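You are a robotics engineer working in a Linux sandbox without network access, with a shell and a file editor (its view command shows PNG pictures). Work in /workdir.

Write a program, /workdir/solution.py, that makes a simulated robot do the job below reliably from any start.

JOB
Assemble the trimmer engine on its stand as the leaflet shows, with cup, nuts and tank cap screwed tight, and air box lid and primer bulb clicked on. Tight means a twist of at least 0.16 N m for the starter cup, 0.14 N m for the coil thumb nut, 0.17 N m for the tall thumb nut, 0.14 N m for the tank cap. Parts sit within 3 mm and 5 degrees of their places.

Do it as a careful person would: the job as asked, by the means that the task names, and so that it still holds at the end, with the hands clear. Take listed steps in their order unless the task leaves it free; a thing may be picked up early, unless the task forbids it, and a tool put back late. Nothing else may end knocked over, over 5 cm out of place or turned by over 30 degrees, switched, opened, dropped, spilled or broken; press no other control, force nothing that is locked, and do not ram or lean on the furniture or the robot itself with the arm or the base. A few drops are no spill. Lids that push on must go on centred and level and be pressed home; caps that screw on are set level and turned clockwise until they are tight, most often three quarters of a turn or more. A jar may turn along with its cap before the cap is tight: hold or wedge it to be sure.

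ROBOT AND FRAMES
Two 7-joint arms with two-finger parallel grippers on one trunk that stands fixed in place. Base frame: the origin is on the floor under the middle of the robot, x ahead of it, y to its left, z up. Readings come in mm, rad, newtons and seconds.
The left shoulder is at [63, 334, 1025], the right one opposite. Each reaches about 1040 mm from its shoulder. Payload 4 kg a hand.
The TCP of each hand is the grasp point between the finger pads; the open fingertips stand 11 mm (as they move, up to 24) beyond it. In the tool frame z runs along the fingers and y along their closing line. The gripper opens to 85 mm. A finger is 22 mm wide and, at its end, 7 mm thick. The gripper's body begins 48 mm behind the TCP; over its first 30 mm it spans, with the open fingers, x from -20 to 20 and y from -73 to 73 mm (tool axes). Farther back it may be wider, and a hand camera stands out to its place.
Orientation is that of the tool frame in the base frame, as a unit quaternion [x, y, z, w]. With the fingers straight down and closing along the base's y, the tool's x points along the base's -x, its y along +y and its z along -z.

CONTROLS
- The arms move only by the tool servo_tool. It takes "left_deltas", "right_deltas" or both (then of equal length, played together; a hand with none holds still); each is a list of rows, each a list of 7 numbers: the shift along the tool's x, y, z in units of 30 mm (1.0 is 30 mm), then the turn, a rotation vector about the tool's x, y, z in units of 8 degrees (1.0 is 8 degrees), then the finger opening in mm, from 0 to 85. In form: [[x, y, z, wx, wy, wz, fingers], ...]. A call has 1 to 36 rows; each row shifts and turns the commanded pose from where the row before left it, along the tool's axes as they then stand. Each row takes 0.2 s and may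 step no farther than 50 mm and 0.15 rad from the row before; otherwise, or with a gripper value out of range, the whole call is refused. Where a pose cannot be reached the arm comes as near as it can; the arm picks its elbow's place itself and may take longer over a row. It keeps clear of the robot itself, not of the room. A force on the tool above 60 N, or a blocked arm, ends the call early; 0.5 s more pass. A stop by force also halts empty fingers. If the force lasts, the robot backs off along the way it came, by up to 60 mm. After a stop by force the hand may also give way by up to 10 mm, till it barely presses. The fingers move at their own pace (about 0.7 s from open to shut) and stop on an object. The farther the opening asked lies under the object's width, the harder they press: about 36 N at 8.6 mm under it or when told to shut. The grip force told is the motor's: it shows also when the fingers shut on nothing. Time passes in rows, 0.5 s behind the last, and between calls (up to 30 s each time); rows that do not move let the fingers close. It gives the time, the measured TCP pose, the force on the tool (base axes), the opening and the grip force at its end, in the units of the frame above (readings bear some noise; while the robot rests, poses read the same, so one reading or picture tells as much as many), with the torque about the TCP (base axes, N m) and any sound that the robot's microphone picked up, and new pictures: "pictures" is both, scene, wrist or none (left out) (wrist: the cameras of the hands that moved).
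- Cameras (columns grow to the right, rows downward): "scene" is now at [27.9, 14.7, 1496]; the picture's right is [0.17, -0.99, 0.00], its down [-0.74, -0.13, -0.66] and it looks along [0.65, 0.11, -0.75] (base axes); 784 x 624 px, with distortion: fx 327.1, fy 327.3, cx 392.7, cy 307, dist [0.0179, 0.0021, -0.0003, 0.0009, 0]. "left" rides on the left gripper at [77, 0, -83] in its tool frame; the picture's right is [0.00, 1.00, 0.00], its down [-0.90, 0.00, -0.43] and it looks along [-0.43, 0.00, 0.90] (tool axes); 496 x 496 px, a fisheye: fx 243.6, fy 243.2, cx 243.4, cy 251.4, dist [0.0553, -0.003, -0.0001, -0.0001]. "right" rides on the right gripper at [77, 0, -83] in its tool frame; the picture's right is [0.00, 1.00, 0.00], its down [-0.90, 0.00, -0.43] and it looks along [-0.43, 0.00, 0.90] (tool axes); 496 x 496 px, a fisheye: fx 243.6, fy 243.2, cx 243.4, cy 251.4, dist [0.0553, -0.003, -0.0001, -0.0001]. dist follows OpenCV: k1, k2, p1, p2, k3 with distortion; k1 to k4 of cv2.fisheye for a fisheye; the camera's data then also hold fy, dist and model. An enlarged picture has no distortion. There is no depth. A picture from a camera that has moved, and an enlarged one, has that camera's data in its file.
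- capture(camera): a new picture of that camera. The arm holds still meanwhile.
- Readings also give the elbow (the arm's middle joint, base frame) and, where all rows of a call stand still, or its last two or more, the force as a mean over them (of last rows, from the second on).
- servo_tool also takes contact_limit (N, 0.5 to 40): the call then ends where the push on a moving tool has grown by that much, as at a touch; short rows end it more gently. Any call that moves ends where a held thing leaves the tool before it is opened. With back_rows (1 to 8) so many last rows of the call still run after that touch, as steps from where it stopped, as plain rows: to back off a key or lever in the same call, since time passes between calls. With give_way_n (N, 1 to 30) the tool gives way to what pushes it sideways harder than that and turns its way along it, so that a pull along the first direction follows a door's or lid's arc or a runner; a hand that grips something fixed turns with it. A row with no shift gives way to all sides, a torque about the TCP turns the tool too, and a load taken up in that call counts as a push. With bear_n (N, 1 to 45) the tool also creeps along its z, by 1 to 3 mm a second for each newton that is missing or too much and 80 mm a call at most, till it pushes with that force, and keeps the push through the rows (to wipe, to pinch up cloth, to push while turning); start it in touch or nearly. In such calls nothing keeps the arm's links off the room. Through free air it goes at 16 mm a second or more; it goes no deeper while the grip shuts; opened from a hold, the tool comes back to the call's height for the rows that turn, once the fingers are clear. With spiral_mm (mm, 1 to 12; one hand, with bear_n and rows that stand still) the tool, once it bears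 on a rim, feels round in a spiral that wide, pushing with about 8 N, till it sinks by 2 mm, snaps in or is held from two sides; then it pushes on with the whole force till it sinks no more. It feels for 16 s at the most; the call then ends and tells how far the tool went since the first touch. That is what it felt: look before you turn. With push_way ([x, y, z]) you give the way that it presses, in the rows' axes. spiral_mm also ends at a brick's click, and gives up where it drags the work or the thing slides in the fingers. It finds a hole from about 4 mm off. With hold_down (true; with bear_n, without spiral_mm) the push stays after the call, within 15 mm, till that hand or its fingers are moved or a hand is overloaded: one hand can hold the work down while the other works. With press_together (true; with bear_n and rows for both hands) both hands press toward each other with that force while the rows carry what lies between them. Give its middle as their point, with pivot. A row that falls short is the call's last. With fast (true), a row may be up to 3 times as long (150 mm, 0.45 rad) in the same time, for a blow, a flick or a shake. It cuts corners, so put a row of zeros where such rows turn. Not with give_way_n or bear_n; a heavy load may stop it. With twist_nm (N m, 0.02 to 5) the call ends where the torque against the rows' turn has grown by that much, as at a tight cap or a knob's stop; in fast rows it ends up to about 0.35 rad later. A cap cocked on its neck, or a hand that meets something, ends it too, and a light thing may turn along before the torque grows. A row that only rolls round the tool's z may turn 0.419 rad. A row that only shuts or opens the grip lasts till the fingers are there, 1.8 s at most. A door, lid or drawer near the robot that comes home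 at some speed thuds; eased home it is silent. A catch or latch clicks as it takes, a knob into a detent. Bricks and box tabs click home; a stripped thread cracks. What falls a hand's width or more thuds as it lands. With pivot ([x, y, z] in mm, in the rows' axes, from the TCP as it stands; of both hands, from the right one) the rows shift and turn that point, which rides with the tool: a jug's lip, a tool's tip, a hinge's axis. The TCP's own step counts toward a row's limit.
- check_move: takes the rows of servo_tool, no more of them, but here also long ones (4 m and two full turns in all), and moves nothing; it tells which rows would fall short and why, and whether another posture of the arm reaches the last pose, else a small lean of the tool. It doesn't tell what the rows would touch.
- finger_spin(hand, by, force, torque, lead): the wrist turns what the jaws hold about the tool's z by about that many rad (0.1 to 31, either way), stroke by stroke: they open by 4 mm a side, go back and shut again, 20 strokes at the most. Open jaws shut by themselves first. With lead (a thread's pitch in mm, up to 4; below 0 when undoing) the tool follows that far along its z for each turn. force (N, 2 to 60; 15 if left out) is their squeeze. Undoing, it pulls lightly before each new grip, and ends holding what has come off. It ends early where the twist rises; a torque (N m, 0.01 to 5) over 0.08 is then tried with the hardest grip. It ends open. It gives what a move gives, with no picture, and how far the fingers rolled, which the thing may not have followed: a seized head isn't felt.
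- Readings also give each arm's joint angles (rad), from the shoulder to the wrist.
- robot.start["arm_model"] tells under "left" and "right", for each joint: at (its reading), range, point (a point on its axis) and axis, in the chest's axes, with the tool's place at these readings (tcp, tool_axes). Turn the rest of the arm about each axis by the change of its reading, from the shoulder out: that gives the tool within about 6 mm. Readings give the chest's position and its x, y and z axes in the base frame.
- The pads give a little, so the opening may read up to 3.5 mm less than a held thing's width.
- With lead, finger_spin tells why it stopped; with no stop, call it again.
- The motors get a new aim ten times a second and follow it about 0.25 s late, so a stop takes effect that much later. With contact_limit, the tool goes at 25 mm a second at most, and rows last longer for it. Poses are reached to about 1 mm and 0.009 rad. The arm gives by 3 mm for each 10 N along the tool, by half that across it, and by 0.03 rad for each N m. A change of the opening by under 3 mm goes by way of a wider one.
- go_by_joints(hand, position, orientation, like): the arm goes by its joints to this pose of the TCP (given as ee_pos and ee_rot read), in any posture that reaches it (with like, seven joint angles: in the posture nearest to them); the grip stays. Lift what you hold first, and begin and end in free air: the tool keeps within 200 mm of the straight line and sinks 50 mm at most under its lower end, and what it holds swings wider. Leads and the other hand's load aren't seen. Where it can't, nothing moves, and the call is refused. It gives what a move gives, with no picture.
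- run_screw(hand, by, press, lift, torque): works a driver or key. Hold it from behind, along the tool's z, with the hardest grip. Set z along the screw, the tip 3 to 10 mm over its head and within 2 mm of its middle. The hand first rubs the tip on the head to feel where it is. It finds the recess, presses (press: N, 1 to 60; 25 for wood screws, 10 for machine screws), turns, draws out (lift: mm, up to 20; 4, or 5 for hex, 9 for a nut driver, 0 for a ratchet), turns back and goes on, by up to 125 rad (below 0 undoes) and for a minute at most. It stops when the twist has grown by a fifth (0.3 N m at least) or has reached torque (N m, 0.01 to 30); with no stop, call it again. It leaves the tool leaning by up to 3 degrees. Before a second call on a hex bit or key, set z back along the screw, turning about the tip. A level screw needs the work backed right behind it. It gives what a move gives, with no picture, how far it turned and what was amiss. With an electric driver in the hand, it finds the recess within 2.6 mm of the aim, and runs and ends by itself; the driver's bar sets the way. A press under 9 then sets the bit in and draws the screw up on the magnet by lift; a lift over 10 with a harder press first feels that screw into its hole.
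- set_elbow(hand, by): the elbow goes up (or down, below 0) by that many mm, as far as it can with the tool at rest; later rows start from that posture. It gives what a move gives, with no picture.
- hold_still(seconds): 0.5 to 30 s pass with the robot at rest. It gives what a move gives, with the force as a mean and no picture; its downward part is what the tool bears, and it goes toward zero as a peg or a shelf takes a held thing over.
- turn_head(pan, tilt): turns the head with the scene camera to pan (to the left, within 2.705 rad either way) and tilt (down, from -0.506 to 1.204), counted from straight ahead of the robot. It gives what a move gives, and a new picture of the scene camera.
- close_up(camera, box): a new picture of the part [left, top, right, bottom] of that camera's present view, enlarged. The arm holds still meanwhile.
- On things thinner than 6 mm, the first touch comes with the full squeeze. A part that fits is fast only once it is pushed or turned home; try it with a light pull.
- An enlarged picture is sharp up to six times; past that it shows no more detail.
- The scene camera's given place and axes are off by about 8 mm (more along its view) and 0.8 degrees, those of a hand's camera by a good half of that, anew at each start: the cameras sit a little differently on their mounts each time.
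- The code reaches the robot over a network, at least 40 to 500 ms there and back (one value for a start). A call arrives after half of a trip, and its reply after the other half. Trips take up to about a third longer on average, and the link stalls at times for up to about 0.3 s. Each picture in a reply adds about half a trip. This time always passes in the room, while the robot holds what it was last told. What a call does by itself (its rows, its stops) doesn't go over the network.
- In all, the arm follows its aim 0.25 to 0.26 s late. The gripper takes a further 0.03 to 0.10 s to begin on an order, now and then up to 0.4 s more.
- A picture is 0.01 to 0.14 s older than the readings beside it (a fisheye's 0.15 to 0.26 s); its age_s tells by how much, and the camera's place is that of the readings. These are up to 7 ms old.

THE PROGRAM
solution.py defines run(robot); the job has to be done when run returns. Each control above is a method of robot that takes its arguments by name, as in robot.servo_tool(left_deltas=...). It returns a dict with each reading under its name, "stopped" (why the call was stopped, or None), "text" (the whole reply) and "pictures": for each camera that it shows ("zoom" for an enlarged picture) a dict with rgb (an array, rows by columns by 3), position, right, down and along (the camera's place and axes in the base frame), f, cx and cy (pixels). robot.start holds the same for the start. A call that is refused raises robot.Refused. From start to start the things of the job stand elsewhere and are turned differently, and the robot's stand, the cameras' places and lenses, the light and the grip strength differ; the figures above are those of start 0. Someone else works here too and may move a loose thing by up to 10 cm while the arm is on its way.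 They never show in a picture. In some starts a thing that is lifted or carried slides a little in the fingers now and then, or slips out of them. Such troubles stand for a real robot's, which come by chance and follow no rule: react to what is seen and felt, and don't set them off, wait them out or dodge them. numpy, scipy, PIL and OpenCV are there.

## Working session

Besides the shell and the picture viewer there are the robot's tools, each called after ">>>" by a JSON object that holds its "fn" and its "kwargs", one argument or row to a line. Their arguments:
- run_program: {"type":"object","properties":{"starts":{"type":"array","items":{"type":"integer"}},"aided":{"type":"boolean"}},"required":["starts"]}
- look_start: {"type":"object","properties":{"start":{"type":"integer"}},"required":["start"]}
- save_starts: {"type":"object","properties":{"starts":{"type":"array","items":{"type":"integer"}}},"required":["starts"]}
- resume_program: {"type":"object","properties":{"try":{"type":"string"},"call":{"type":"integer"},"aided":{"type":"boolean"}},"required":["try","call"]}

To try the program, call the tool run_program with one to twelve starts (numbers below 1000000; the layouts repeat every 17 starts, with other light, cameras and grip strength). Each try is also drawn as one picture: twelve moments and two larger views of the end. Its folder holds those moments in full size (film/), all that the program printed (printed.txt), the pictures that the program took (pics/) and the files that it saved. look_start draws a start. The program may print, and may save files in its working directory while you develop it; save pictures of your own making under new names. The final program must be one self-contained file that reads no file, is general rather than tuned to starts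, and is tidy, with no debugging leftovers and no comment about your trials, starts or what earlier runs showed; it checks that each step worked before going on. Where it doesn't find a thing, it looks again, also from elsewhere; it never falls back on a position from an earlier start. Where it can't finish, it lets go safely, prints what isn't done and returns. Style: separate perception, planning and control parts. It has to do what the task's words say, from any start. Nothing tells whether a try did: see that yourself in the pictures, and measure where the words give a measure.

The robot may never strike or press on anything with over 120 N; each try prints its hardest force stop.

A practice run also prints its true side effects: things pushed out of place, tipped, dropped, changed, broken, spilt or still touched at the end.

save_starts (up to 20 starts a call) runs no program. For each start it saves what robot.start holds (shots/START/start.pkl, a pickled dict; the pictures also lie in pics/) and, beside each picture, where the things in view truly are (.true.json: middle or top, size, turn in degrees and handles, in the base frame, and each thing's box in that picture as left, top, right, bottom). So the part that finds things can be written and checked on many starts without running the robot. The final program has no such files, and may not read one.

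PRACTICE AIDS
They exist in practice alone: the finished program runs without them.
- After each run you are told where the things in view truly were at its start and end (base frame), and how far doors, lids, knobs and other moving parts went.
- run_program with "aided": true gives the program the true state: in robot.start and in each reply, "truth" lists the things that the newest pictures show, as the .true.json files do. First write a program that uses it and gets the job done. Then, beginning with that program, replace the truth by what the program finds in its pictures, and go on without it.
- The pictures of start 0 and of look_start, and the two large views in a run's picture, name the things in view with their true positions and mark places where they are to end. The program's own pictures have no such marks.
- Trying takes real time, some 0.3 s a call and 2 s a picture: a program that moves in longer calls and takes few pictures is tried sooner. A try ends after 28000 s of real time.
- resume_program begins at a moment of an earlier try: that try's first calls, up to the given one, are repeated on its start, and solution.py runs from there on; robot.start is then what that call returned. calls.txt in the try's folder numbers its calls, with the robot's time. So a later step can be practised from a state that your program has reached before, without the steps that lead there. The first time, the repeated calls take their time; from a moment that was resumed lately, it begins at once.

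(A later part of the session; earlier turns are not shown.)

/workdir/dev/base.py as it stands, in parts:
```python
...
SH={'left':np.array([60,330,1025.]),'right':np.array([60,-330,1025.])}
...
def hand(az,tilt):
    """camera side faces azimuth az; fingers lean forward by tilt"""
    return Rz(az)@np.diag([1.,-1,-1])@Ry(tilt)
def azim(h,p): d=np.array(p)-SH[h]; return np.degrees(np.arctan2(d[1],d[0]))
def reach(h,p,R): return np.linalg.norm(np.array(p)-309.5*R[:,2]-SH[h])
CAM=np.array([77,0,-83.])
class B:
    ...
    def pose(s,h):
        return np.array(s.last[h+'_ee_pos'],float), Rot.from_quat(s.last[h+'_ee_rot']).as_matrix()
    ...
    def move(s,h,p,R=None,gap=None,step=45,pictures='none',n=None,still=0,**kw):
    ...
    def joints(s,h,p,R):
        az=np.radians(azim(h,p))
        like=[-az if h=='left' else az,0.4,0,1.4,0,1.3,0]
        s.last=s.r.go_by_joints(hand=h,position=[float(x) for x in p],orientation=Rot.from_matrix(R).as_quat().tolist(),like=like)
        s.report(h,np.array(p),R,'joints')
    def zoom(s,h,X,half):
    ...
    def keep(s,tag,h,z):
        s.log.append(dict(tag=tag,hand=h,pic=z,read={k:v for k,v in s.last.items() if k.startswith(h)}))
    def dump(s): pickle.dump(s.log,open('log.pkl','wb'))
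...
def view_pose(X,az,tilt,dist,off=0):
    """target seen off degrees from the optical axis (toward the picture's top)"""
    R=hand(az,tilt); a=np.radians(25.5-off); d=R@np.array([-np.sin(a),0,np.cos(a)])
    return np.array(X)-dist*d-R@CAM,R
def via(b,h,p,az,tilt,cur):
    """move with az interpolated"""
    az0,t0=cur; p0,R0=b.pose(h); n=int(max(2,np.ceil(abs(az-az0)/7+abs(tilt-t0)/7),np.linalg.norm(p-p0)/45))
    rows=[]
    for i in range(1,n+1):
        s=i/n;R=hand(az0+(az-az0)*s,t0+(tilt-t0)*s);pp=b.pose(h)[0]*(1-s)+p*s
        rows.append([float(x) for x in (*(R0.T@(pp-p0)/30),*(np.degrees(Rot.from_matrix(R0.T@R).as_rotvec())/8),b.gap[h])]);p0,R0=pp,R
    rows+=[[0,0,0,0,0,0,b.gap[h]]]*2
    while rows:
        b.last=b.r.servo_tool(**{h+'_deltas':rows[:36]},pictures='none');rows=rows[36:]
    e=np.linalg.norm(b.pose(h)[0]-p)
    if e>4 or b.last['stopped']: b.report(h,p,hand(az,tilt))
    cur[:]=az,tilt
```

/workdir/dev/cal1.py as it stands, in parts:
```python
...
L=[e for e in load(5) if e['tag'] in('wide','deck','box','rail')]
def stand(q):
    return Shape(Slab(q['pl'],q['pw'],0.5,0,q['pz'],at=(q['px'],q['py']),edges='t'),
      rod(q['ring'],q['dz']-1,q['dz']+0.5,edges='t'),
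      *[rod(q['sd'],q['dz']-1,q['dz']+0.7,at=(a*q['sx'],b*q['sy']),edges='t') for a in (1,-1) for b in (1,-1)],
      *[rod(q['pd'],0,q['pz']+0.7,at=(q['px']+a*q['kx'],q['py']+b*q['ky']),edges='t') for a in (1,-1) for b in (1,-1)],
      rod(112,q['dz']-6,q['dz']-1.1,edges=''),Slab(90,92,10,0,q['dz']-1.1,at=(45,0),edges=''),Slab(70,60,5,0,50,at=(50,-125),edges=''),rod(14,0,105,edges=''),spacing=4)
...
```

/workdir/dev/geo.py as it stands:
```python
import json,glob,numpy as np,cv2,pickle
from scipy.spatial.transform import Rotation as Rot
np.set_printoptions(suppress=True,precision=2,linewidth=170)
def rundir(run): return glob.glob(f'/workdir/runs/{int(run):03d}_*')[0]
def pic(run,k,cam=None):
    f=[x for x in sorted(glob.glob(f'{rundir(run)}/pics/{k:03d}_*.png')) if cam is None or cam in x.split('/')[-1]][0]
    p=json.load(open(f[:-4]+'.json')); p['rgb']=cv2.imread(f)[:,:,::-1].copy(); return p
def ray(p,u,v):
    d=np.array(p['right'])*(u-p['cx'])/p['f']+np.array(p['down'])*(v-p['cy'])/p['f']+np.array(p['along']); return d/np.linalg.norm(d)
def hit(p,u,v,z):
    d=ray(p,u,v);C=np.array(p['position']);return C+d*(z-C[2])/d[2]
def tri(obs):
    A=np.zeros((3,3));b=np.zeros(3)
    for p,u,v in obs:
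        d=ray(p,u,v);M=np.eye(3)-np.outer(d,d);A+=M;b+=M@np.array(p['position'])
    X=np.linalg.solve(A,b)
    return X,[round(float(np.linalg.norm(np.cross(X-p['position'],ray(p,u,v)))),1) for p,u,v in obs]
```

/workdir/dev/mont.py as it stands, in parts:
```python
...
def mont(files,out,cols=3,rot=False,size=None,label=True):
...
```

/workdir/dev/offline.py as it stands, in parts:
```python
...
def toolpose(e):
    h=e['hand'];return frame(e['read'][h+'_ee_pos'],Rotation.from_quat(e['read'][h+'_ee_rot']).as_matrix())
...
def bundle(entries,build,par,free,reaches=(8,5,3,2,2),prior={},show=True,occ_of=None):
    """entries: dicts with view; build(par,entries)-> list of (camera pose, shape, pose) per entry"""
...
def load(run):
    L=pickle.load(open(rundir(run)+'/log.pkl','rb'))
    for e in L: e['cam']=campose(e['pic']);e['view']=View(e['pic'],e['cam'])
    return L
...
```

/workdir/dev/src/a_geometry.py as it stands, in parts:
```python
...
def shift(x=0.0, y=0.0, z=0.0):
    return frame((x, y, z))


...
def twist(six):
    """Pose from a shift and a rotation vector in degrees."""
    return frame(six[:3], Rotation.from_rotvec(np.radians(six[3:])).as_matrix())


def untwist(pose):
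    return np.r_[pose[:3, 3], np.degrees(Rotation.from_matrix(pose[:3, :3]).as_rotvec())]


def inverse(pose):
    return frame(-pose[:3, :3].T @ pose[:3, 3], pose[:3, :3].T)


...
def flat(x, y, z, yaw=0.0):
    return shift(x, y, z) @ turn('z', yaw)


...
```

>>> {"fn": "run_program", "kwargs": {
  "starts": [0]
}}

```text
start 0: the program crashed; ended at 261 s after 108 calls; force stops 0; side effects: none; picture: runs/006_start0/film.png
truly, at the start (base frame, mm): finned flywheel middle [601.0, 340.0, 754.0], turned -71.0 degrees; coil spacer middle [579.0, 146.0, 745.0], turned -87.0 degrees; coil spacer middle [609.0, -23.0, 745.0], turned -116.0 degrees; ignition coil middle [540.0, -74.0, 749.0], turned -75.0 degrees; fan cover middle [770.0, 343.0, 771.0], turned -95.0 degrees; pull starter middle [782.0, -135.0, 756.0], turned -82.0 degrees; pleated filter middle [660.0, -91.0, 749.0], turned -95.0 degrees; tank mount middle [623.0, 445.0, 749.0], turned -109.0 degrees; tank mount middle [641.0, 565.0, 749.0], turned -112.0 degrees; fuel tank middle [753.0, 500.0, 773.0], turned -98.0 degrees; starter cup middle [540.0, 243.0, 748.0], turned -104.0 degrees; coil thumb nut middle [516.0, 136.0, 751.0], turned -110.0 degrees; coil thumb nut middle [517.0, 67.0, 751.0], turned -129.0 degrees; tall thumb nut middle [706.0, -309.0, 752.0], turned -94.0 degrees; tall thumb nut middle [891.0, -301.0, 752.0], turned -60.0 degrees; air box lid middle [629.0, -199.0, 750.0], turned -75.0 degrees
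truly, at the end (base frame, mm): finned flywheel middle [601.0, 340.0, 754.0], turned -71.0 degrees; coil spacer middle [579.0, 146.0, 745.0], turned -87.0 degrees; coil spacer middle [609.0, -23.0, 745.0], turned -116.0 degrees; ignition coil middle [540.0, -74.0, 749.0], turned -75.0 degrees; fan cover middle [770.0, 343.0, 771.0], turned -95.0 degrees; pull starter middle [782.0, -135.0, 756.0], turned -82.0 degrees; pleated filter middle [660.0, -91.0, 749.0], turned -95.0 degrees; tank mount middle [623.0, 445.0, 749.0], turned -109.0 degrees; tank mount middle [641.0, 565.0, 749.0], turned -112.0 degrees; fuel tank middle [753.0, 500.0, 773.0], turned -98.0 degrees; starter cup middle [540.0, 243.0, 748.0], turned -104.0 degrees; coil thumb nut middle [516.0, 136.0, 751.0], turned -110.0 degrees; coil thumb nut middle [517.0, 67.0, 751.0], turned -129.0 degrees; tall thumb nut middle [706.0, -309.0, 752.0], turned -94.0 degrees; tall thumb nut middle [891.0, -301.0, 752.0], turned -60.0 degrees; air box lid middle [629.0, -199.0, 750.0], turned -75.0 degrees
  0.06 -0.25]
step [0.2, 0, 0] [ 0.76 -1.09  0.5 ] [ 0.26  0.06 -0.25]
step [0.2, 0, 0] [ 0.6  -1.    0.52] [ 0.26  0.06 -0.25]
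step [0.2, 0, 0] [ 0.4  -1.    0.52] [ 0.26  0.06 -0.25]
step [0, 0.2, 0] [ 1.57 -0.17 -0.37] [ 0.26  0.06 -0.25]
step [0, 0.2, 0] [ 1.47 -0.56 -0.31] [ 0.26  0.06 -0.25]
step [0, 0.2, 0] [ 0.95 -0.63  0.67] [ 0.26  0.06 -0.25]
step [0, 0.2, 0] [-0.16 -0.42  0.37] [ 0.26  0.06 -0.25]
step [0, 0.2, 0] [ 0.02 -0.79  0.34] [ 0.26  0.06 -0.25]
step [0, 0.2, 0] [ 0.02 -0.99  0.34] [ 0.26  0.06 -0.25]
step [0, 0.2, 0] [0.93 0.03 0.21] [ 0.27  0.17 -0.24]
step [0, 0.2, 0] [ 0.64 -0.23  0.52] [ 0.26  0.06 -0.25]
step [0, 0, 0.2] [ 1.79 -0.61  0.3 ] [ 0.27  0.2  -0.22]
step [0, 0, 0.2] [ 0.49 -1.56  0.05] [ 0.26  0.06 -0.25]
step [0, 0, 0.2] [ 0.64 -1.37 -0.3 ] [ 0.26  0.06 -0.25]
step [0, 0, 0.2] [ 1.17 -1.11  0.85] [ 0.26  0.06 -0.25]
step [0, 0, 0.2] [ 1.32 -1.34  0.39] [ 0.26  0.06 -0.25]
step [0, 0, 0.2] [ 1.19 -1.3   0.24] [ 0.26  0.06 -0.25]
step [0, 0, 3] [ 1.3  -0.77  0.49] [ 0.26  0.06 -0.25]
step [0, 0, 3] [ 1.1  -0.46  0.71] [ 0.26  0.06 -0.25]
step [0, 0, 3] [ 0.71 -1.02  0.83] [ 0.26  0.06 -0.25]
step [0, 0, 3] [ 0.96 -1.78  0.16] [ 0.26  0.06 -0.25]
step [0, 0, 3] [ 1.05 -1.16  0.51] [ 0.26  0.06 -0.25]
step [0, -0.5, 0] [ 0.94 -0.68  0.24] [ 0.26  0.06 -0.25]
step [0, -0.5, 0] [ 0.9  -0.18  0.33] [ 0.26  0.06 -0.25]
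step [0, -0.5, 0] [ 1.64 -1.18 -0.54] [ 0.26  0.06 -0.25]
step [0, -0.5, 0] [ 1.54 -0.55 -0.47] [ 0.26  0.06 -0.25]
skip stand spacer 80 [586.86 159.89 880.64]
move left [683.1 520.3 947.4] err [ -6.8 -67.8   1.8] [  5.98  -3.91 148.66] None F [-0.9, -1.0, -0.2] gap 85.2 t 259.4 q [-0.   1.3 -0.3  0.1  0.7  2.1  1. ] reach 605
Traceback (most recent call last):
  File "solution.py", line 108, in run
    via(b,h,p,a0+da,tilt,cur[h])
    ~~~^^^^^^^^^^^^^^^^^^^^^^^^^
  File "solution.py", line 81, in via
    b.last=b.r.servo_tool(**{h+'_deltas':rows[:36]},pictures='none');rows=rows[36:]
           ~~~~~~~~~~~~~~^^^^^^^^^^^^^^^^^^^^^^^^^^^^^^^^^^^^^^^^^^^
Refused: row 1 steps farther than a row can; nothing moved
```

```bash
cd /workdir; ls runs/006_start0/pics | grep zoom.png | cut -c1-3 | tr '\n' ' '; python3 - <<'E'
import sys,glob; sys.path.insert(0,'/workdir/dev')
from mont import mont
fs=sorted(glob.glob('/workdir/runs/006_start0/pics/*zoom.png')); print(len(fs))
mont(fs[:30],'/workdir/dev/m.png',6,size=280)
E
```

```text
045 048 050 054 057 059 062 065 069 072 074 077 081 083 086 089 091 095 097 100 102 105 109 111 113 116 118 122 124 127 129 131 135 33
```

View /workdir/dev/m.png

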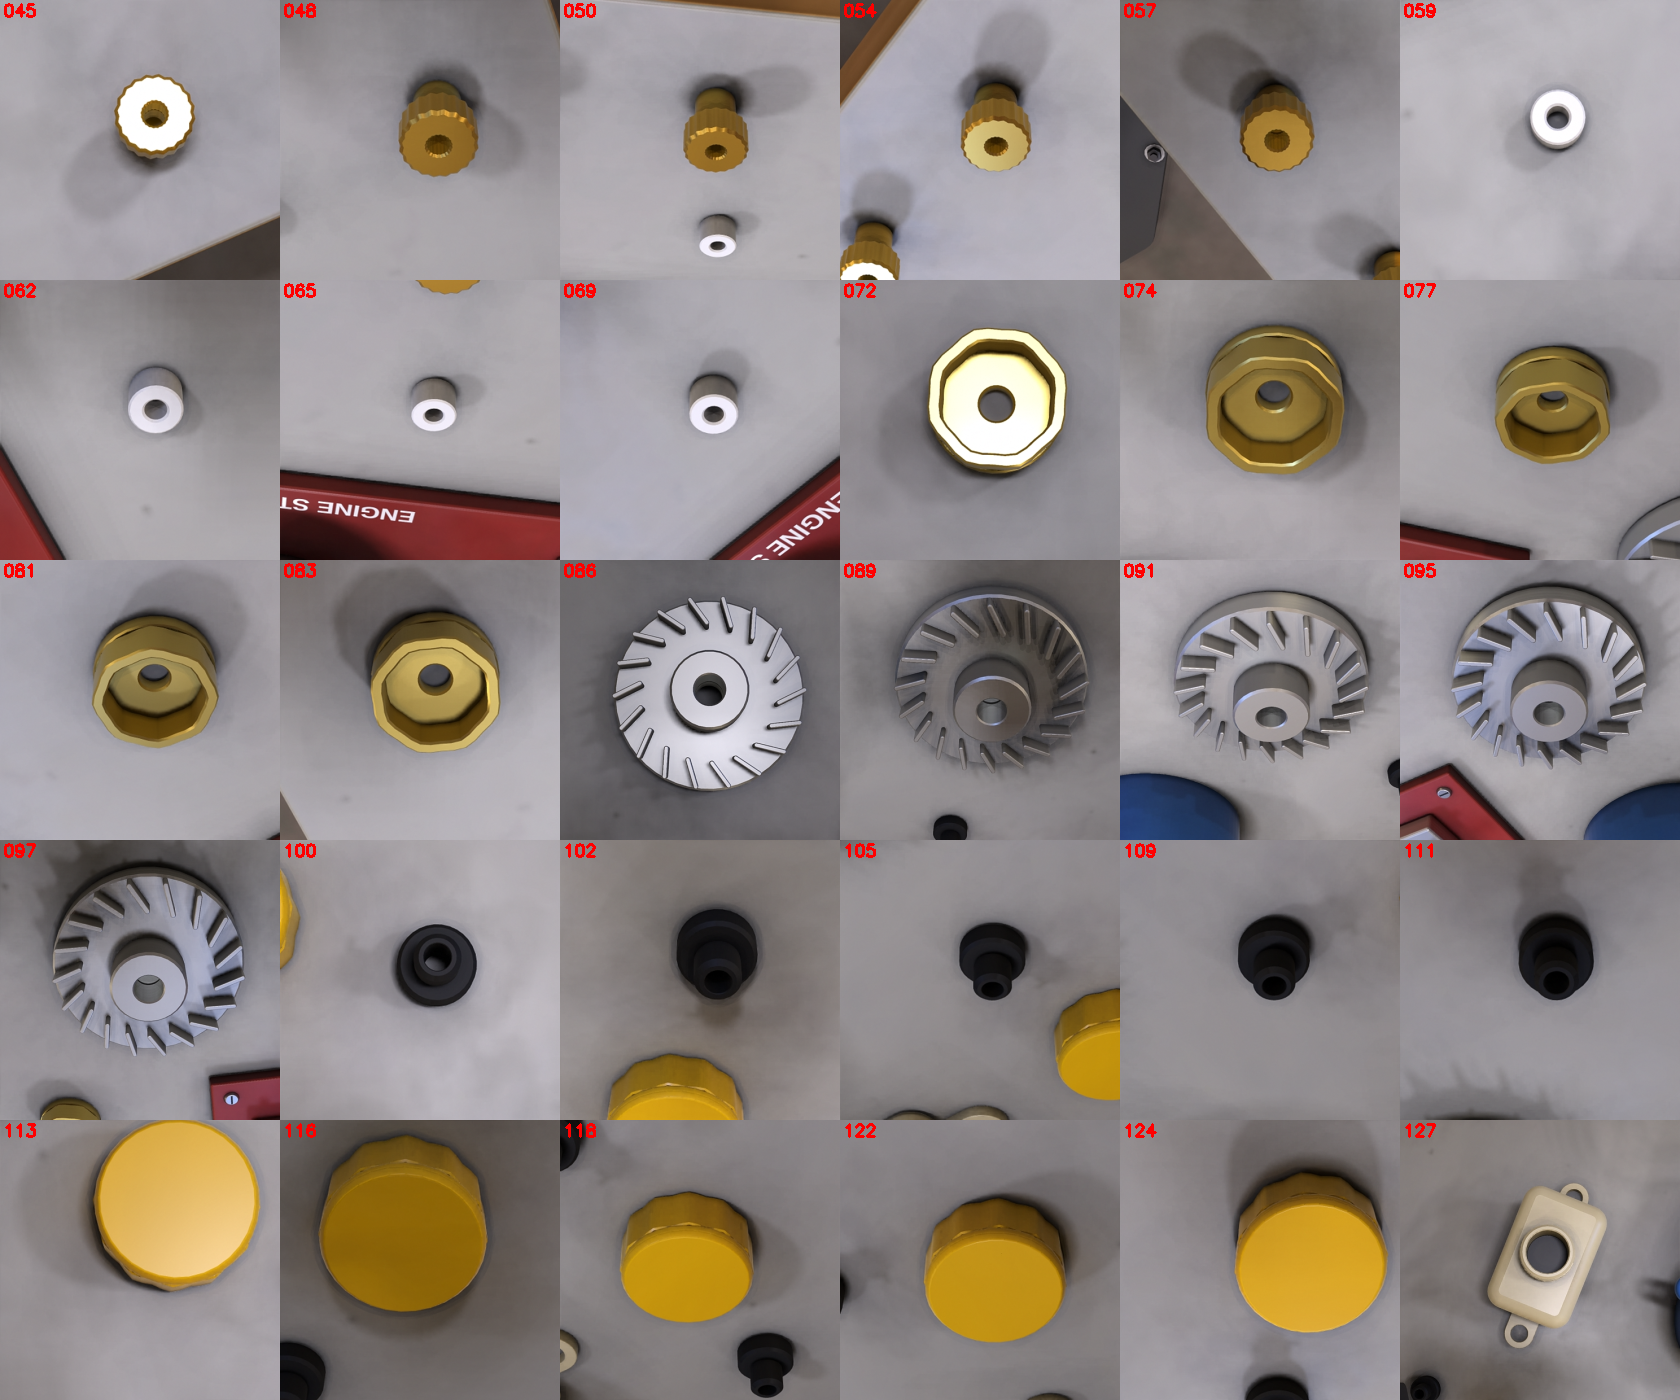

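```bash
cd /workdir; cat dev/base.py > solution.py; cat >> solution.py <<'E'
def run(robot):
  b=B(robot)
  try:
    b.joints('right',[330,-560,1050],hand(-40,10))
    b.joints('left',[350,520,1050],hand(30,10))
    S=np.array([715,99,800.])
    p,R=view_pose(S,-20,25,240)
    b.move('left',p,R,still=2)
    for d in [[0,0,0]]+[[0.2,0,0]]*6+[[0,0.2,0]]*6+[[0,0,3]]*4:
        b.last=robot.servo_tool(left_deltas=[[d[0]/30,d[1]/30,d[2]/30,0,0,0,85]],pictures='none')
        p=p+R@d; b.keep('step','left',b.zoom('left',[697,99,801],45)); b.log[-1]['cmd']=p.copy()
        b.last=robot.hold_still(seconds=0.5); b.log[-1]['read2']=b.last['left_ee_pos']
    cur={'left':[-20,25],'right':[-40,10]}
    parts={'left':[('tank',753,500,773,72),('cover',770,343,771,90)],
      'right':[('bulb',505,-185,750,22),('coil',540,-74,749,40),('filter',660,-91,749,36),('lid',629,-199,750,44),('tall',706,-309,752,15),('starter',782,-135,756,80)]}
    def go(h,p,az,t):
        n=20;p0=b.pose(h)[0];a0,t0=cur[h]
        if max(reach(h,p0+(p-p0)*i/n,hand(a0+(az-a0)*i/n,t0+(t-t0)*i/n)) for i in range(n))>724:
            m=SH[h]*[1,1,0]+[430,0,960]
            via(b,h,m,a0,t0,cur[h]);via(b,h,m,az,t,cur[h])
        via(b,h,p,az,t,cur[h])
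    for h in parts:
        for name,x,y,z,rad in parts[h]:
            X=np.array([x,y,z],float);a0=azim(h,X)
            for da,tilt,dist in ((0,25,215),(0,55,280),(-90,-15,215),(-150,-32,270),(150,-25,250),(80,-10,230)):
                for _ in range(8):
                    p,R=view_pose(X,a0+da,tilt,dist+(rad>60)*45,8)
                    if reach(h,p,R)<722: break
                    da+=np.sign(da)*8 if abs(da)<150 else 0
                if reach(h,p,R)>=722 or p[2]<830 or (p+R@CAM)[2]<880: print('skip',name,da,p,reach(h,p,R)); continue
                if abs(p[0]-730)<150 and abs(p[1]-99)<150 and p[2]<910: print('skip stand',name,da,p); continue
                go(h,p,a0+da,tilt)
                b.keep(name,h,b.zoom(h,X,rad*1.15+8))
        go(h,b.pose(h)[0]+[-100,0,60],0,25)
        for az,t in ((0,25),(30,45),(-30,40)):
            p,R=view_pose(S,az,t,270); go(h,p,az,t)
            b.keep('wide',h,b.zoom(h,S,190)); b.keep('deck',h,b.zoom(h,[715,99,810],85))
        if h=='left': go(h,np.array([350,520,1050]),30,10)
  finally:
    b.dump()
E
```

```text
(no output)
```

>>> {"fn": "run_program", "kwargs": {
  "starts": [0]
}}

```text
start 0: the program crashed; ended at 106 s after 66 calls; force stops 0; side effects: none; picture: runs/007_start0/film.png
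truly, at the start (base frame, mm): finned flywheel middle [601.0, 340.0, 754.0], turned -71.0 degrees; coil spacer middle [579.0, 146.0, 745.0], turned -87.0 degrees; coil spacer middle [609.0, -23.0, 745.0], turned -116.0 degrees; ignition coil middle [540.0, -74.0, 749.0], turned -75.0 degrees; fan cover middle [770.0, 343.0, 771.0], turned -95.0 degrees; pull starter middle [782.0, -135.0, 756.0], turned -82.0 degrees; pleated filter middle [660.0, -91.0, 749.0], turned -95.0 degrees; tank mount middle [623.0, 445.0, 749.0], turned -109.0 degrees; tank mount middle [641.0, 565.0, 749.0], turned -112.0 degrees; fuel tank middle [753.0, 500.0, 773.0], turned -98.0 degrees; starter cup middle [540.0, 243.0, 748.0], turned -104.0 degrees; coil thumb nut middle [516.0, 136.0, 751.0], turned -110.0 degrees; coil thumb nut middle [517.0, 67.0, 751.0], turned -129.0 degrees; tall thumb nut middle [706.0, -309.0, 752.0], turned -94.0 degrees; tall thumb nut middle [891.0, -301.0, 752.0], turned -60.0 degrees; air box lid middle [629.0, -199.0, 750.0], turned -75.0 degrees
truly, at the end (base frame, mm): finned flywheel middle [601.0, 340.0, 754.0], turned -71.0 degrees; coil spacer middle [579.0, 146.0, 745.0], turned -87.0 degrees; coil spacer middle [609.0, -23.0, 745.0], turned -116.0 degrees; ignition coil middle [540.0, -74.0, 749.0], turned -75.0 degrees; fan cover middle [770.0, 343.0, 771.0], turned -95.0 degrees; pull starter middle [782.0, -135.0, 756.0], turned -82.0 degrees; pleated filter middle [660.0, -91.0, 749.0], turned -95.0 degrees; tank mount middle [623.0, 445.0, 749.0], turned -109.0 degrees; tank mount middle [641.0, 565.0, 749.0], turned -112.0 degrees; fuel tank middle [753.0, 500.0, 773.0], turned -98.0 degrees; starter cup middle [540.0, 243.0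, 748.0], turned -104.0 degrees; coil thumb nut middle [516.0, 136.0, 751.0], turned -110.0 degrees; coil thumb nut middle [517.0, 67.0, 751.0], turned -129.0 degrees; tall thumb nut middle [706.0, -309.0, 752.0], turned -94.0 degrees; tall thumb nut middle [891.0, -301.0, 752.0], turned -60.0 degrees; air box lid middle [629.0, -199.0, 750.0], turned -75.0 degrees
joints right [ 330 -560 1050] err [-0.5  0.2  0. ] [-0.06 -0.11 -0.03] None F [0.3, -0.6, 0.0] gap 85.3 t 7.7 q [-0.8  0.  -0.1  1.9 -0.   1.1  0. ] reach 446
joints left [ 350  520 1050] err [ 0.1 -0.1 -0.4] [0.02 0.03 0.25] None F [-0.2, -0.7, 0.5] gap 85.2 t 16.2 q [-0.5 -0.   0.1  1.9 -0.   1.1  0.1] reach 441
move left [684.4 110.2 932.2] err [-1.  -2.5  0.3] [ 0.21 -0.03 -0.13] None F [-0.3, 0.6, -0.4] gap 85.2 t 20.1 q [ 0.2  0.7 -0.3  1.4  0.3  0.7 -0.2] reach 563
Traceback (most recent call last):
  File "solution.py", line 116, in run
    go(h,p,a0+da,tilt)
    ~~^^^^^^^^^^^^^^^^
  File "solution.py", line 105, in go
    via(b,h,p,az,t,cur[h])
    ~~~^^^^^^^^^^^^^^^^^^^
  File "solution.py", line 81, in via
    b.last=b.r.servo_tool(**{h+'_deltas':rows[:36]},pictures='none');rows=rows[36:]
           ~~~~~~~~~~~~~~^^^^^^^^^^^^^^^^^^^^^^^^^^^^^^^^^^^^^^^^^^^
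Refused: row 1 steps farther than a row can; nothing moved
```

```bash
cd /workdir; sed -i 's|np.linalg.norm(p-p0)/45))|np.ceil(np.linalg.norm(p-p0)/45)))|' dev/base.py solution.py; python3 - <<'E'
s=open('/workdir/solution.py').read()
s=s.replace("for d in [[0,0,0]]+[[0.2,0,0]]*6+[[0,0.2,0]]*6+[[0,0,3]]*4:","for d in []:")
open('/workdir/solution.py','w').write(s)
E
cd dev; cat > cal3.py <<'E'
from offline import *
src=open('cal1.py').read()
exec(src[src.index('def stand'):src.index('base=')])
L=[e for e in load(7) if e['tag']=='step']
q=pickle.load(open('cal5_cam.pkl','rb'));s=stand(q);P=flat(q['S'][0],q['S'][1],q['z'],q['S'][2])
c0=L[0]['cmd'];t0=toolpose(L[0])[:3,3];k0=L[0]['cam'][:3,3]
for e in L:
    def build(r,E): return [(e['cam']@twist(q['left']),s,shift(*r['d'])@P) for e in E]
    r=bundle([e],build,dict(d=[0]*3),['d'],(6,3,2,2),show=False)
    print('cmd',e['cmd']-c0,'tool',toolpose(e)[:3,3]-t0,'tool2',e['read2']-t0,'cam',e['cam'][:3,3]-k0,'stand err',r['d'],untwist(inverse(L[0]['cam'])@e['cam'])[3:])
E
python3 cal3.py
```

```text
cmd [0. 0. 0.] tool [0. 0. 0.] tool2 [0. 0. 0.] cam [0. 0. 0.] stand err [-0.49  0.07  0.02] [0. 0. 0.]
cmd [ 0.17 -0.06  0.08] tool [0. 0. 0.] tool2 [-0.1  0.  -0.1] cam [0. 0. 0.] stand err [-0.5   0.04  0.  ] [-0.  0. -0.]
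cmd [ 0.34 -0.12  0.17] tool [ 0.   0.  -0.1] tool2 [-0.1  0.   0. ] cam [0. 0. 0.] stand err [-0.51  0.07  0.01] [-0. -0.  0.]
cmd [ 0.51 -0.19  0.25] tool [-0.2  1.1  1. ] tool2 [-0.2  1.   0.9] cam [-0.1  0.9  1. ] stand err [-0.38 -0.22 -0.09] [ 0.01  0.03 -0.02]
cmd [ 0.68 -0.25  0.34] tool [-0.2  1.   0.9] tool2 [-0.3  1.   0.9] cam [-0.1  0.9  1. ] stand err [-0.41 -0.16 -0.02] [ 0.01  0.03 -0.02]
cmd [ 0.85 -0.31  0.42] tool [-0.2  1.   0.9] tool2 [-0.2  1.   0.9] cam [-0.1  0.9  1. ] stand err [-0.41 -0.14 -0.03] [ 0.01  0.03 -0.02]
cmd [ 1.02 -0.37  0.51] tool [-0.2  1.   0.9] tool2 [-0.2  1.   0.9] cam [-0.1  0.9  1. ] stand err [-0.42 -0.18 -0.02] [ 0.01  0.03 -0.02]
cmd [ 0.95 -0.56  0.51] tool [-0.2  1.   0.9] tool2 [-0.2  1.   0.9] cam [-0.1  0.9  1. ] stand err [-0.42 -0.15 -0.03] [ 0.01  0.03 -0.01]
cmd [ 0.89 -0.75  0.51] tool [ 0.1 -0.4  1.2] tool2 [ 0.1 -0.2  1.1] cam [ 0.1 -0.1  0.9] stand err [-0.45 -0.04 -0.05] [-0.01  0.02 -0.02]
cmd [ 0.82 -0.94  0.51] tool [ 0.1 -0.3  1.1] tool2 [ 0.1 -0.2  1.1] cam [ 0.1 -0.1  1.1] stand err [-0.39 -0.07  0.11] [-0.01  0.02 -0.02]
cmd [ 0.75 -1.12  0.51] tool [ 0.1 -0.2  1.1] tool2 [ 0.1 -0.2  1.1] cam [ 0.1 -0.1  1.1] stand err [-0.4  -0.07  0.1 ] [-0.    0.02 -0.02]
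cmd [ 0.68 -1.31  0.51] tool [ 0.1 -0.2  1.1] tool2 [ 0.1 -0.2  1.1] cam [ 0.1 -0.1  1.1] stand err [-0.41 -0.08  0.13] [-0.01  0.02 -0.02]
cmd [ 0.61 -1.5   0.51] tool [ 0.1 -0.2  1.1] tool2 [ 0.1 -0.2  1.1] cam [ 0.1 -0.1  1. ] stand err [-0.39 -0.09  0.05] [-0.01  0.02 -0.02]
cmd [ 1.8  -1.93 -2.21] tool [ 0.2 -1.3 -2.2] tool2 [ 0.3 -1.1 -2. ] cam [ 0.2 -0.9 -1.9] stand err [-0.32  0.18 -0.17] [ 0.01  0.02 -0.  ]
cmd [ 2.99 -2.37 -4.93] tool [ 1.5 -1.9 -4.9] tool2 [ 2.4 -2.  -5. ] cam [ 1.5 -2.  -4.7] stand err [-0.04 -0.08  0.1 ] [0.04 0.01 0.  ]
cmd [ 4.19 -2.8  -7.65] tool [ 3.8 -1.8 -7.3] tool2 [ 3.7 -1.9 -7.4] cam [ 3.6 -1.6 -7.6] stand err [-0.58 -0.01 -0.01] [ 0.    0.02 -0.  ]
cmd [  5.38  -3.23 -10.37] tool [  4.8  -2.7 -10. ] tool2 [ 4.8 -2.6 -9.6] cam [ 4.9 -2.7 -9.7] stand err [-0.21 -0.23  0.13] [ 0.01  0.02 -0.01]
```

>>> {"fn": "run_program", "kwargs": {
  "starts": [0]
}}

```text
start 0: the program crashed; ended at 135 s after 51 calls; force stops 0; side effects: none; picture: runs/008_start0/film.png
truly, at the start (base frame, mm): finned flywheel middle [601.0, 340.0, 754.0], turned -71.0 degrees; coil spacer middle [579.0, 146.0, 745.0], turned -87.0 degrees; coil spacer middle [609.0, -23.0, 745.0], turned -116.0 degrees; ignition coil middle [540.0, -74.0, 749.0], turned -75.0 degrees; fan cover middle [770.0, 343.0, 771.0], turned -95.0 degrees; pull starter middle [782.0, -135.0, 756.0], turned -82.0 degrees; pleated filter middle [660.0, -91.0, 749.0], turned -95.0 degrees; tank mount middle [623.0, 445.0, 749.0], turned -109.0 degrees; tank mount middle [641.0, 565.0, 749.0], turned -112.0 degrees; fuel tank middle [753.0, 500.0, 773.0], turned -98.0 degrees; starter cup middle [540.0, 243.0, 748.0], turned -104.0 degrees; coil thumb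 nut middle [516.0, 136.0, 751.0], turned -110.0 degrees; coil thumb nut middle [517.0, 67.0, 751.0], turned -129.0 degrees; tall thumb nut middle [706.0, -309.0, 752.0], turned -94.0 degrees; tall thumb nut middle [891.0, -301.0, 752.0], turned -60.0 degrees; air box lid middle [629.0, -199.0, 750.0], turned -75.0 degrees
truly, at the end (base frame, mm): finned flywheel middle [601.0, 340.0, 754.0], turned -71.0 degrees; coil spacer middle [579.0, 146.0, 745.0], turned -87.0 degrees; coil spacer middle [609.0, -23.0, 745.0], turned -116.0 degrees; ignition coil middle [540.0, -74.0, 749.0], turned -75.0 degrees; fan cover middle [770.0, 343.0, 771.0], turned -95.0 degrees; pull starter middle [782.0, -135.0, 756.0], turned -82.0 degrees; pleated filter middle [660.0, -91.0, 749.0], turned -95.0 degrees; tank mount middle [623.0, 445.0, 749.0], turned -109.0 degrees; tank mount middle [641.0, 565.0, 749.0], turned -112.0 degrees; fuel tank middle [753.0, 500.0, 773.0], turned -98.0 degrees; starter cup middle [540.0, 243.0, 748.0], turned -104.0 degrees; coil thumb nut middle [516.0, 136.0, 751.0], turned -110.0 degrees; coil thumb nut middle [517.0, 67.0, 751.0], turned -129.0 degrees; tall thumb nut middle [706.0, -309.0, 752.0], turned -94.0 degrees; tall thumb nut middle [891.0, -301.0, 752.0], turned -60.0 degrees; air box lid middle [629.0, -199.0, 750.0], turned -75.0 degrees
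joints right [ 330 -560 1050] err [0.4 0.  0.2] [-0.07 -0.11  0.07] None F [0.3, -0.6, 0.0] gap 85.3 t 7.7 q [-0.8  0.  -0.1  1.9 -0.   1.1  0. ] reach 446
joints left [ 350  520 1050] err [0.3 0.4 0.4] [-0.1   0.11  0.02] None F [-0.2, -0.7, 0.5] gap 85.2 t 16.2 q [-0.4 -0.   0.2  1.9 -0.   1.1  0.1] reach 441
move left [684.4 110.2 932.2] err [ 0.7 -1.  -1.4] [ 0.32 -0.05 -0.11] None F [-0.4, -0.1, -0.3] gap 85.2 t 20.1 q [ 0.2  0.7 -0.2  1.4  0.2  0.7 -0.1] reach 563
move right [ 365.6 -230.4  861.5] err [63.4 18.9 -5.7] [-7.36 22.47 -0.02] None F [1.0, 0.4, 0.2] gap 85.3 t 133.6 q [ 0.6  0.3  0.3  2.5  0.4 -0.3 -0.4] reach 69
Traceback (most recent call last):
  File "solution.py", line 116, in run
    go(h,p,a0+da,tilt)
    ~~^^^^^^^^^^^^^^^^
  File "solution.py", line 105, in go
    via(b,h,p,az,t,cur[h])
    ~~~^^^^^^^^^^^^^^^^^^^
  File "solution.py", line 81, in via
    b.last=b.r.servo_tool(**{h+'_deltas':rows[:36]},pictures='none');rows=rows[36:]
           ~~~~~~~~~~~~~~^^^^^^^^^^^^^^^^^^^^^^^^^^^^^^^^^^^^^^^^^^^
Refused: row 1 steps farther than a row can; nothing moved
```

```bash
cd /workdir; python3 - <<'E'
s=open('/workdir/solution.py').read()
s=s.replace("parts={'left':[('tank',753,500,773,72),('cover',770,343,771,90)],","parts={")
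s=s.replace("if reach(h,p,R)>=722 or","if reach(h,p,R)>=722 or reach(h,p,R)<320 or")
s=s.replace("    b.move('left',p,R,still=2)\n","")
s=s.replace("[430,0,960]","[500,0,980]")
open('/workdir/solution.py','w').write(s)
E
```

```text
(no output)
```

>>> {"fn": "run_program", "kwargs": {
  "starts": [0]
}}

```text
start 0: the program ran to its end; ended at 240 s after 86 calls; force stops 0; side effects: none; picture: runs/009_start0/film.png
truly, at the start (base frame, mm): finned flywheel middle [601.0, 340.0, 754.0], turned -71.0 degrees; coil spacer middle [579.0, 146.0, 745.0], turned -87.0 degrees; coil spacer middle [609.0, -23.0, 745.0], turned -116.0 degrees; ignition coil middle [540.0, -74.0, 749.0], turned -75.0 degrees; fan cover middle [770.0, 343.0, 771.0], turned -95.0 degrees; pull starter middle [782.0, -135.0, 756.0], turned -82.0 degrees; pleated filter middle [660.0, -91.0, 749.0], turned -95.0 degrees; tank mount middle [623.0, 445.0, 749.0], turned -109.0 degrees; tank mount middle [641.0, 565.0, 749.0], turned -112.0 degrees; fuel tank middle [753.0, 500.0, 773.0], turned -98.0 degrees; starter cup middle [540.0, 243.0, 748.0], turned -104.0 degrees; coil thumb nut middle [516.0, 136.0, 751.0], turned -110.0 degrees; coil thumb nut middle [517.0, 67.0, 751.0], turned -129.0 degrees; tall thumb nut middle [706.0, -309.0, 752.0], turned -94.0 degrees; tall thumb nut middle [891.0, -301.0, 752.0], turned -60.0 degrees; air box lid middle [629.0, -199.0, 750.0], turned -75.0 degrees
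truly, at the end (base frame, mm): finned flywheel middle [601.0, 340.0, 754.0], turned -71.0 degrees; coil spacer middle [579.0, 146.0, 745.0], turned -87.0 degrees; coil spacer middle [609.0, -23.0, 745.0], turned -116.0 degrees; ignition coil middle [540.0, -74.0, 749.0], turned -75.0 degrees; fan cover middle [770.0, 343.0, 771.0], turned -95.0 degrees; pull starter middle [782.0, -135.0, 756.0], turned -82.0 degrees; pleated filter middle [660.0, -91.0, 749.0], turned -95.0 degrees; tank mount middle [623.0, 445.0, 749.0], turned -109.0 degrees; tank mount middle [641.0, 565.0, 749.0], turned -112.0 degrees; fuel tank middle [753.0, 500.0, 773.0], turned -98.0 degrees; starter cup middle [540.0, 243.0, 748.0], turned -104.0 degrees; coil thumb nut middle [516.0, 136.0, 751.0], turned -110.0 degrees; coil thumb nut middle [517.0, 67.0, 751.0], turned -129.0 degrees; tall thumb nut middle [706.0, -309.0, 752.0], turned -94.0 degrees; tall thumb nut middle [891.0, -301.0, 752.0], turned -60.0 degrees; air box lid middle [629.0, -199.0, 750.0], turned -75.0 degrees
joints right [ 330 -560 1050] err [0.4 0.  0.2] [-0.07 -0.11  0.07] None F [0.3, -0.6, 0.0] gap 85.3 t 7.7 q [-0.8  0.  -0.1  1.9 -0.   1.1  0. ] reach 446
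joints left [ 350  520 1050] err [0.3 0.4 0.4] [-0.1   0.11  0.02] None F [-0.2, -0.7, 0.5] gap 85.2 t 16.2 q [-0.4 -0.   0.2  1.9 -0.   1.1  0.1] reach 441
skip bulb 0 [ 445.32 -204.45  855.4 ] 296.01411785331055
skip bulb 0 [ 365.59 -230.43  861.46] 69.29594201409182
skip bulb -150 [ 440.81 -256.42  895.77] 305.9790481371533
skip coil 0 [ 410.62 -143.    860.46] 144.42786312218823
skip filter 0 [ 523.78 -145.26  860.46] 246.03512187521665
skip lid 0 [ 486.11 -231.9   861.46] 184.25978965645683
skip tall 0 [ 559.45 -313.76  863.46] 246.70276205788977
```

```bash
cd /workdir/dev; python3 - <<'E'
from offline import *
A=load(8);B=load(9)
print([(i,e['tag']) for i,e in enumerate(A)],[(i,e['tag']) for i,e in enumerate(B)])
out=[]
for tag,L in (('tank',A),('cover',A),('bulb',B),('coil',B),('filter',B),('lid',B),('tall',B),('starter',B)):
    es=[e for e in L if e['tag']==tag]
    out+=[e['pic']['rgb'][:,:,::-1].copy() for e in (es[0],es[-3],es[-2])]
mont(out,'m.png',6,size=330)
E
```

```text
[(0, 'tank'), (1, 'tank'), (2, 'tank'), (3, 'tank'), (4, 'tank'), (5, 'tank'), (6, 'cover'), (7, 'cover'), (8, 'cover'), (9, 'cover'), (10, 'cover'), (11, 'cover'), (12, 'wide'), (13, 'deck'), (14, 'wide'), (15, 'deck'), (16, 'wide'), (17, 'deck'), (18, 'bulb'), (19, 'bulb')] [(0, 'bulb'), (1, 'bulb'), (2, 'bulb'), (3, 'coil'), (4, 'coil'), (5, 'coil'), (6, 'coil'), (7, 'coil'), (8, 'filter'), (9, 'filter'), (10, 'filter'), (11, 'filter'), (12, 'filter'), (13, 'lid'), (14, 'lid'), (15, 'lid'), (16, 'lid'), (17, 'lid'), (18, 'tall'), (19, 'tall'), (20, 'tall'), (21, 'tall'), (22, 'tall'), (23, 'starter'), (24, 'starter'), (25, 'starter'), (26, 'starter'), (27, 'starter'), (28, 'starter'), (29, 'wide'), (30, 'deck'), (31, 'wide'), (32, 'deck'), (33, 'wide'), (34, 'deck')]
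```

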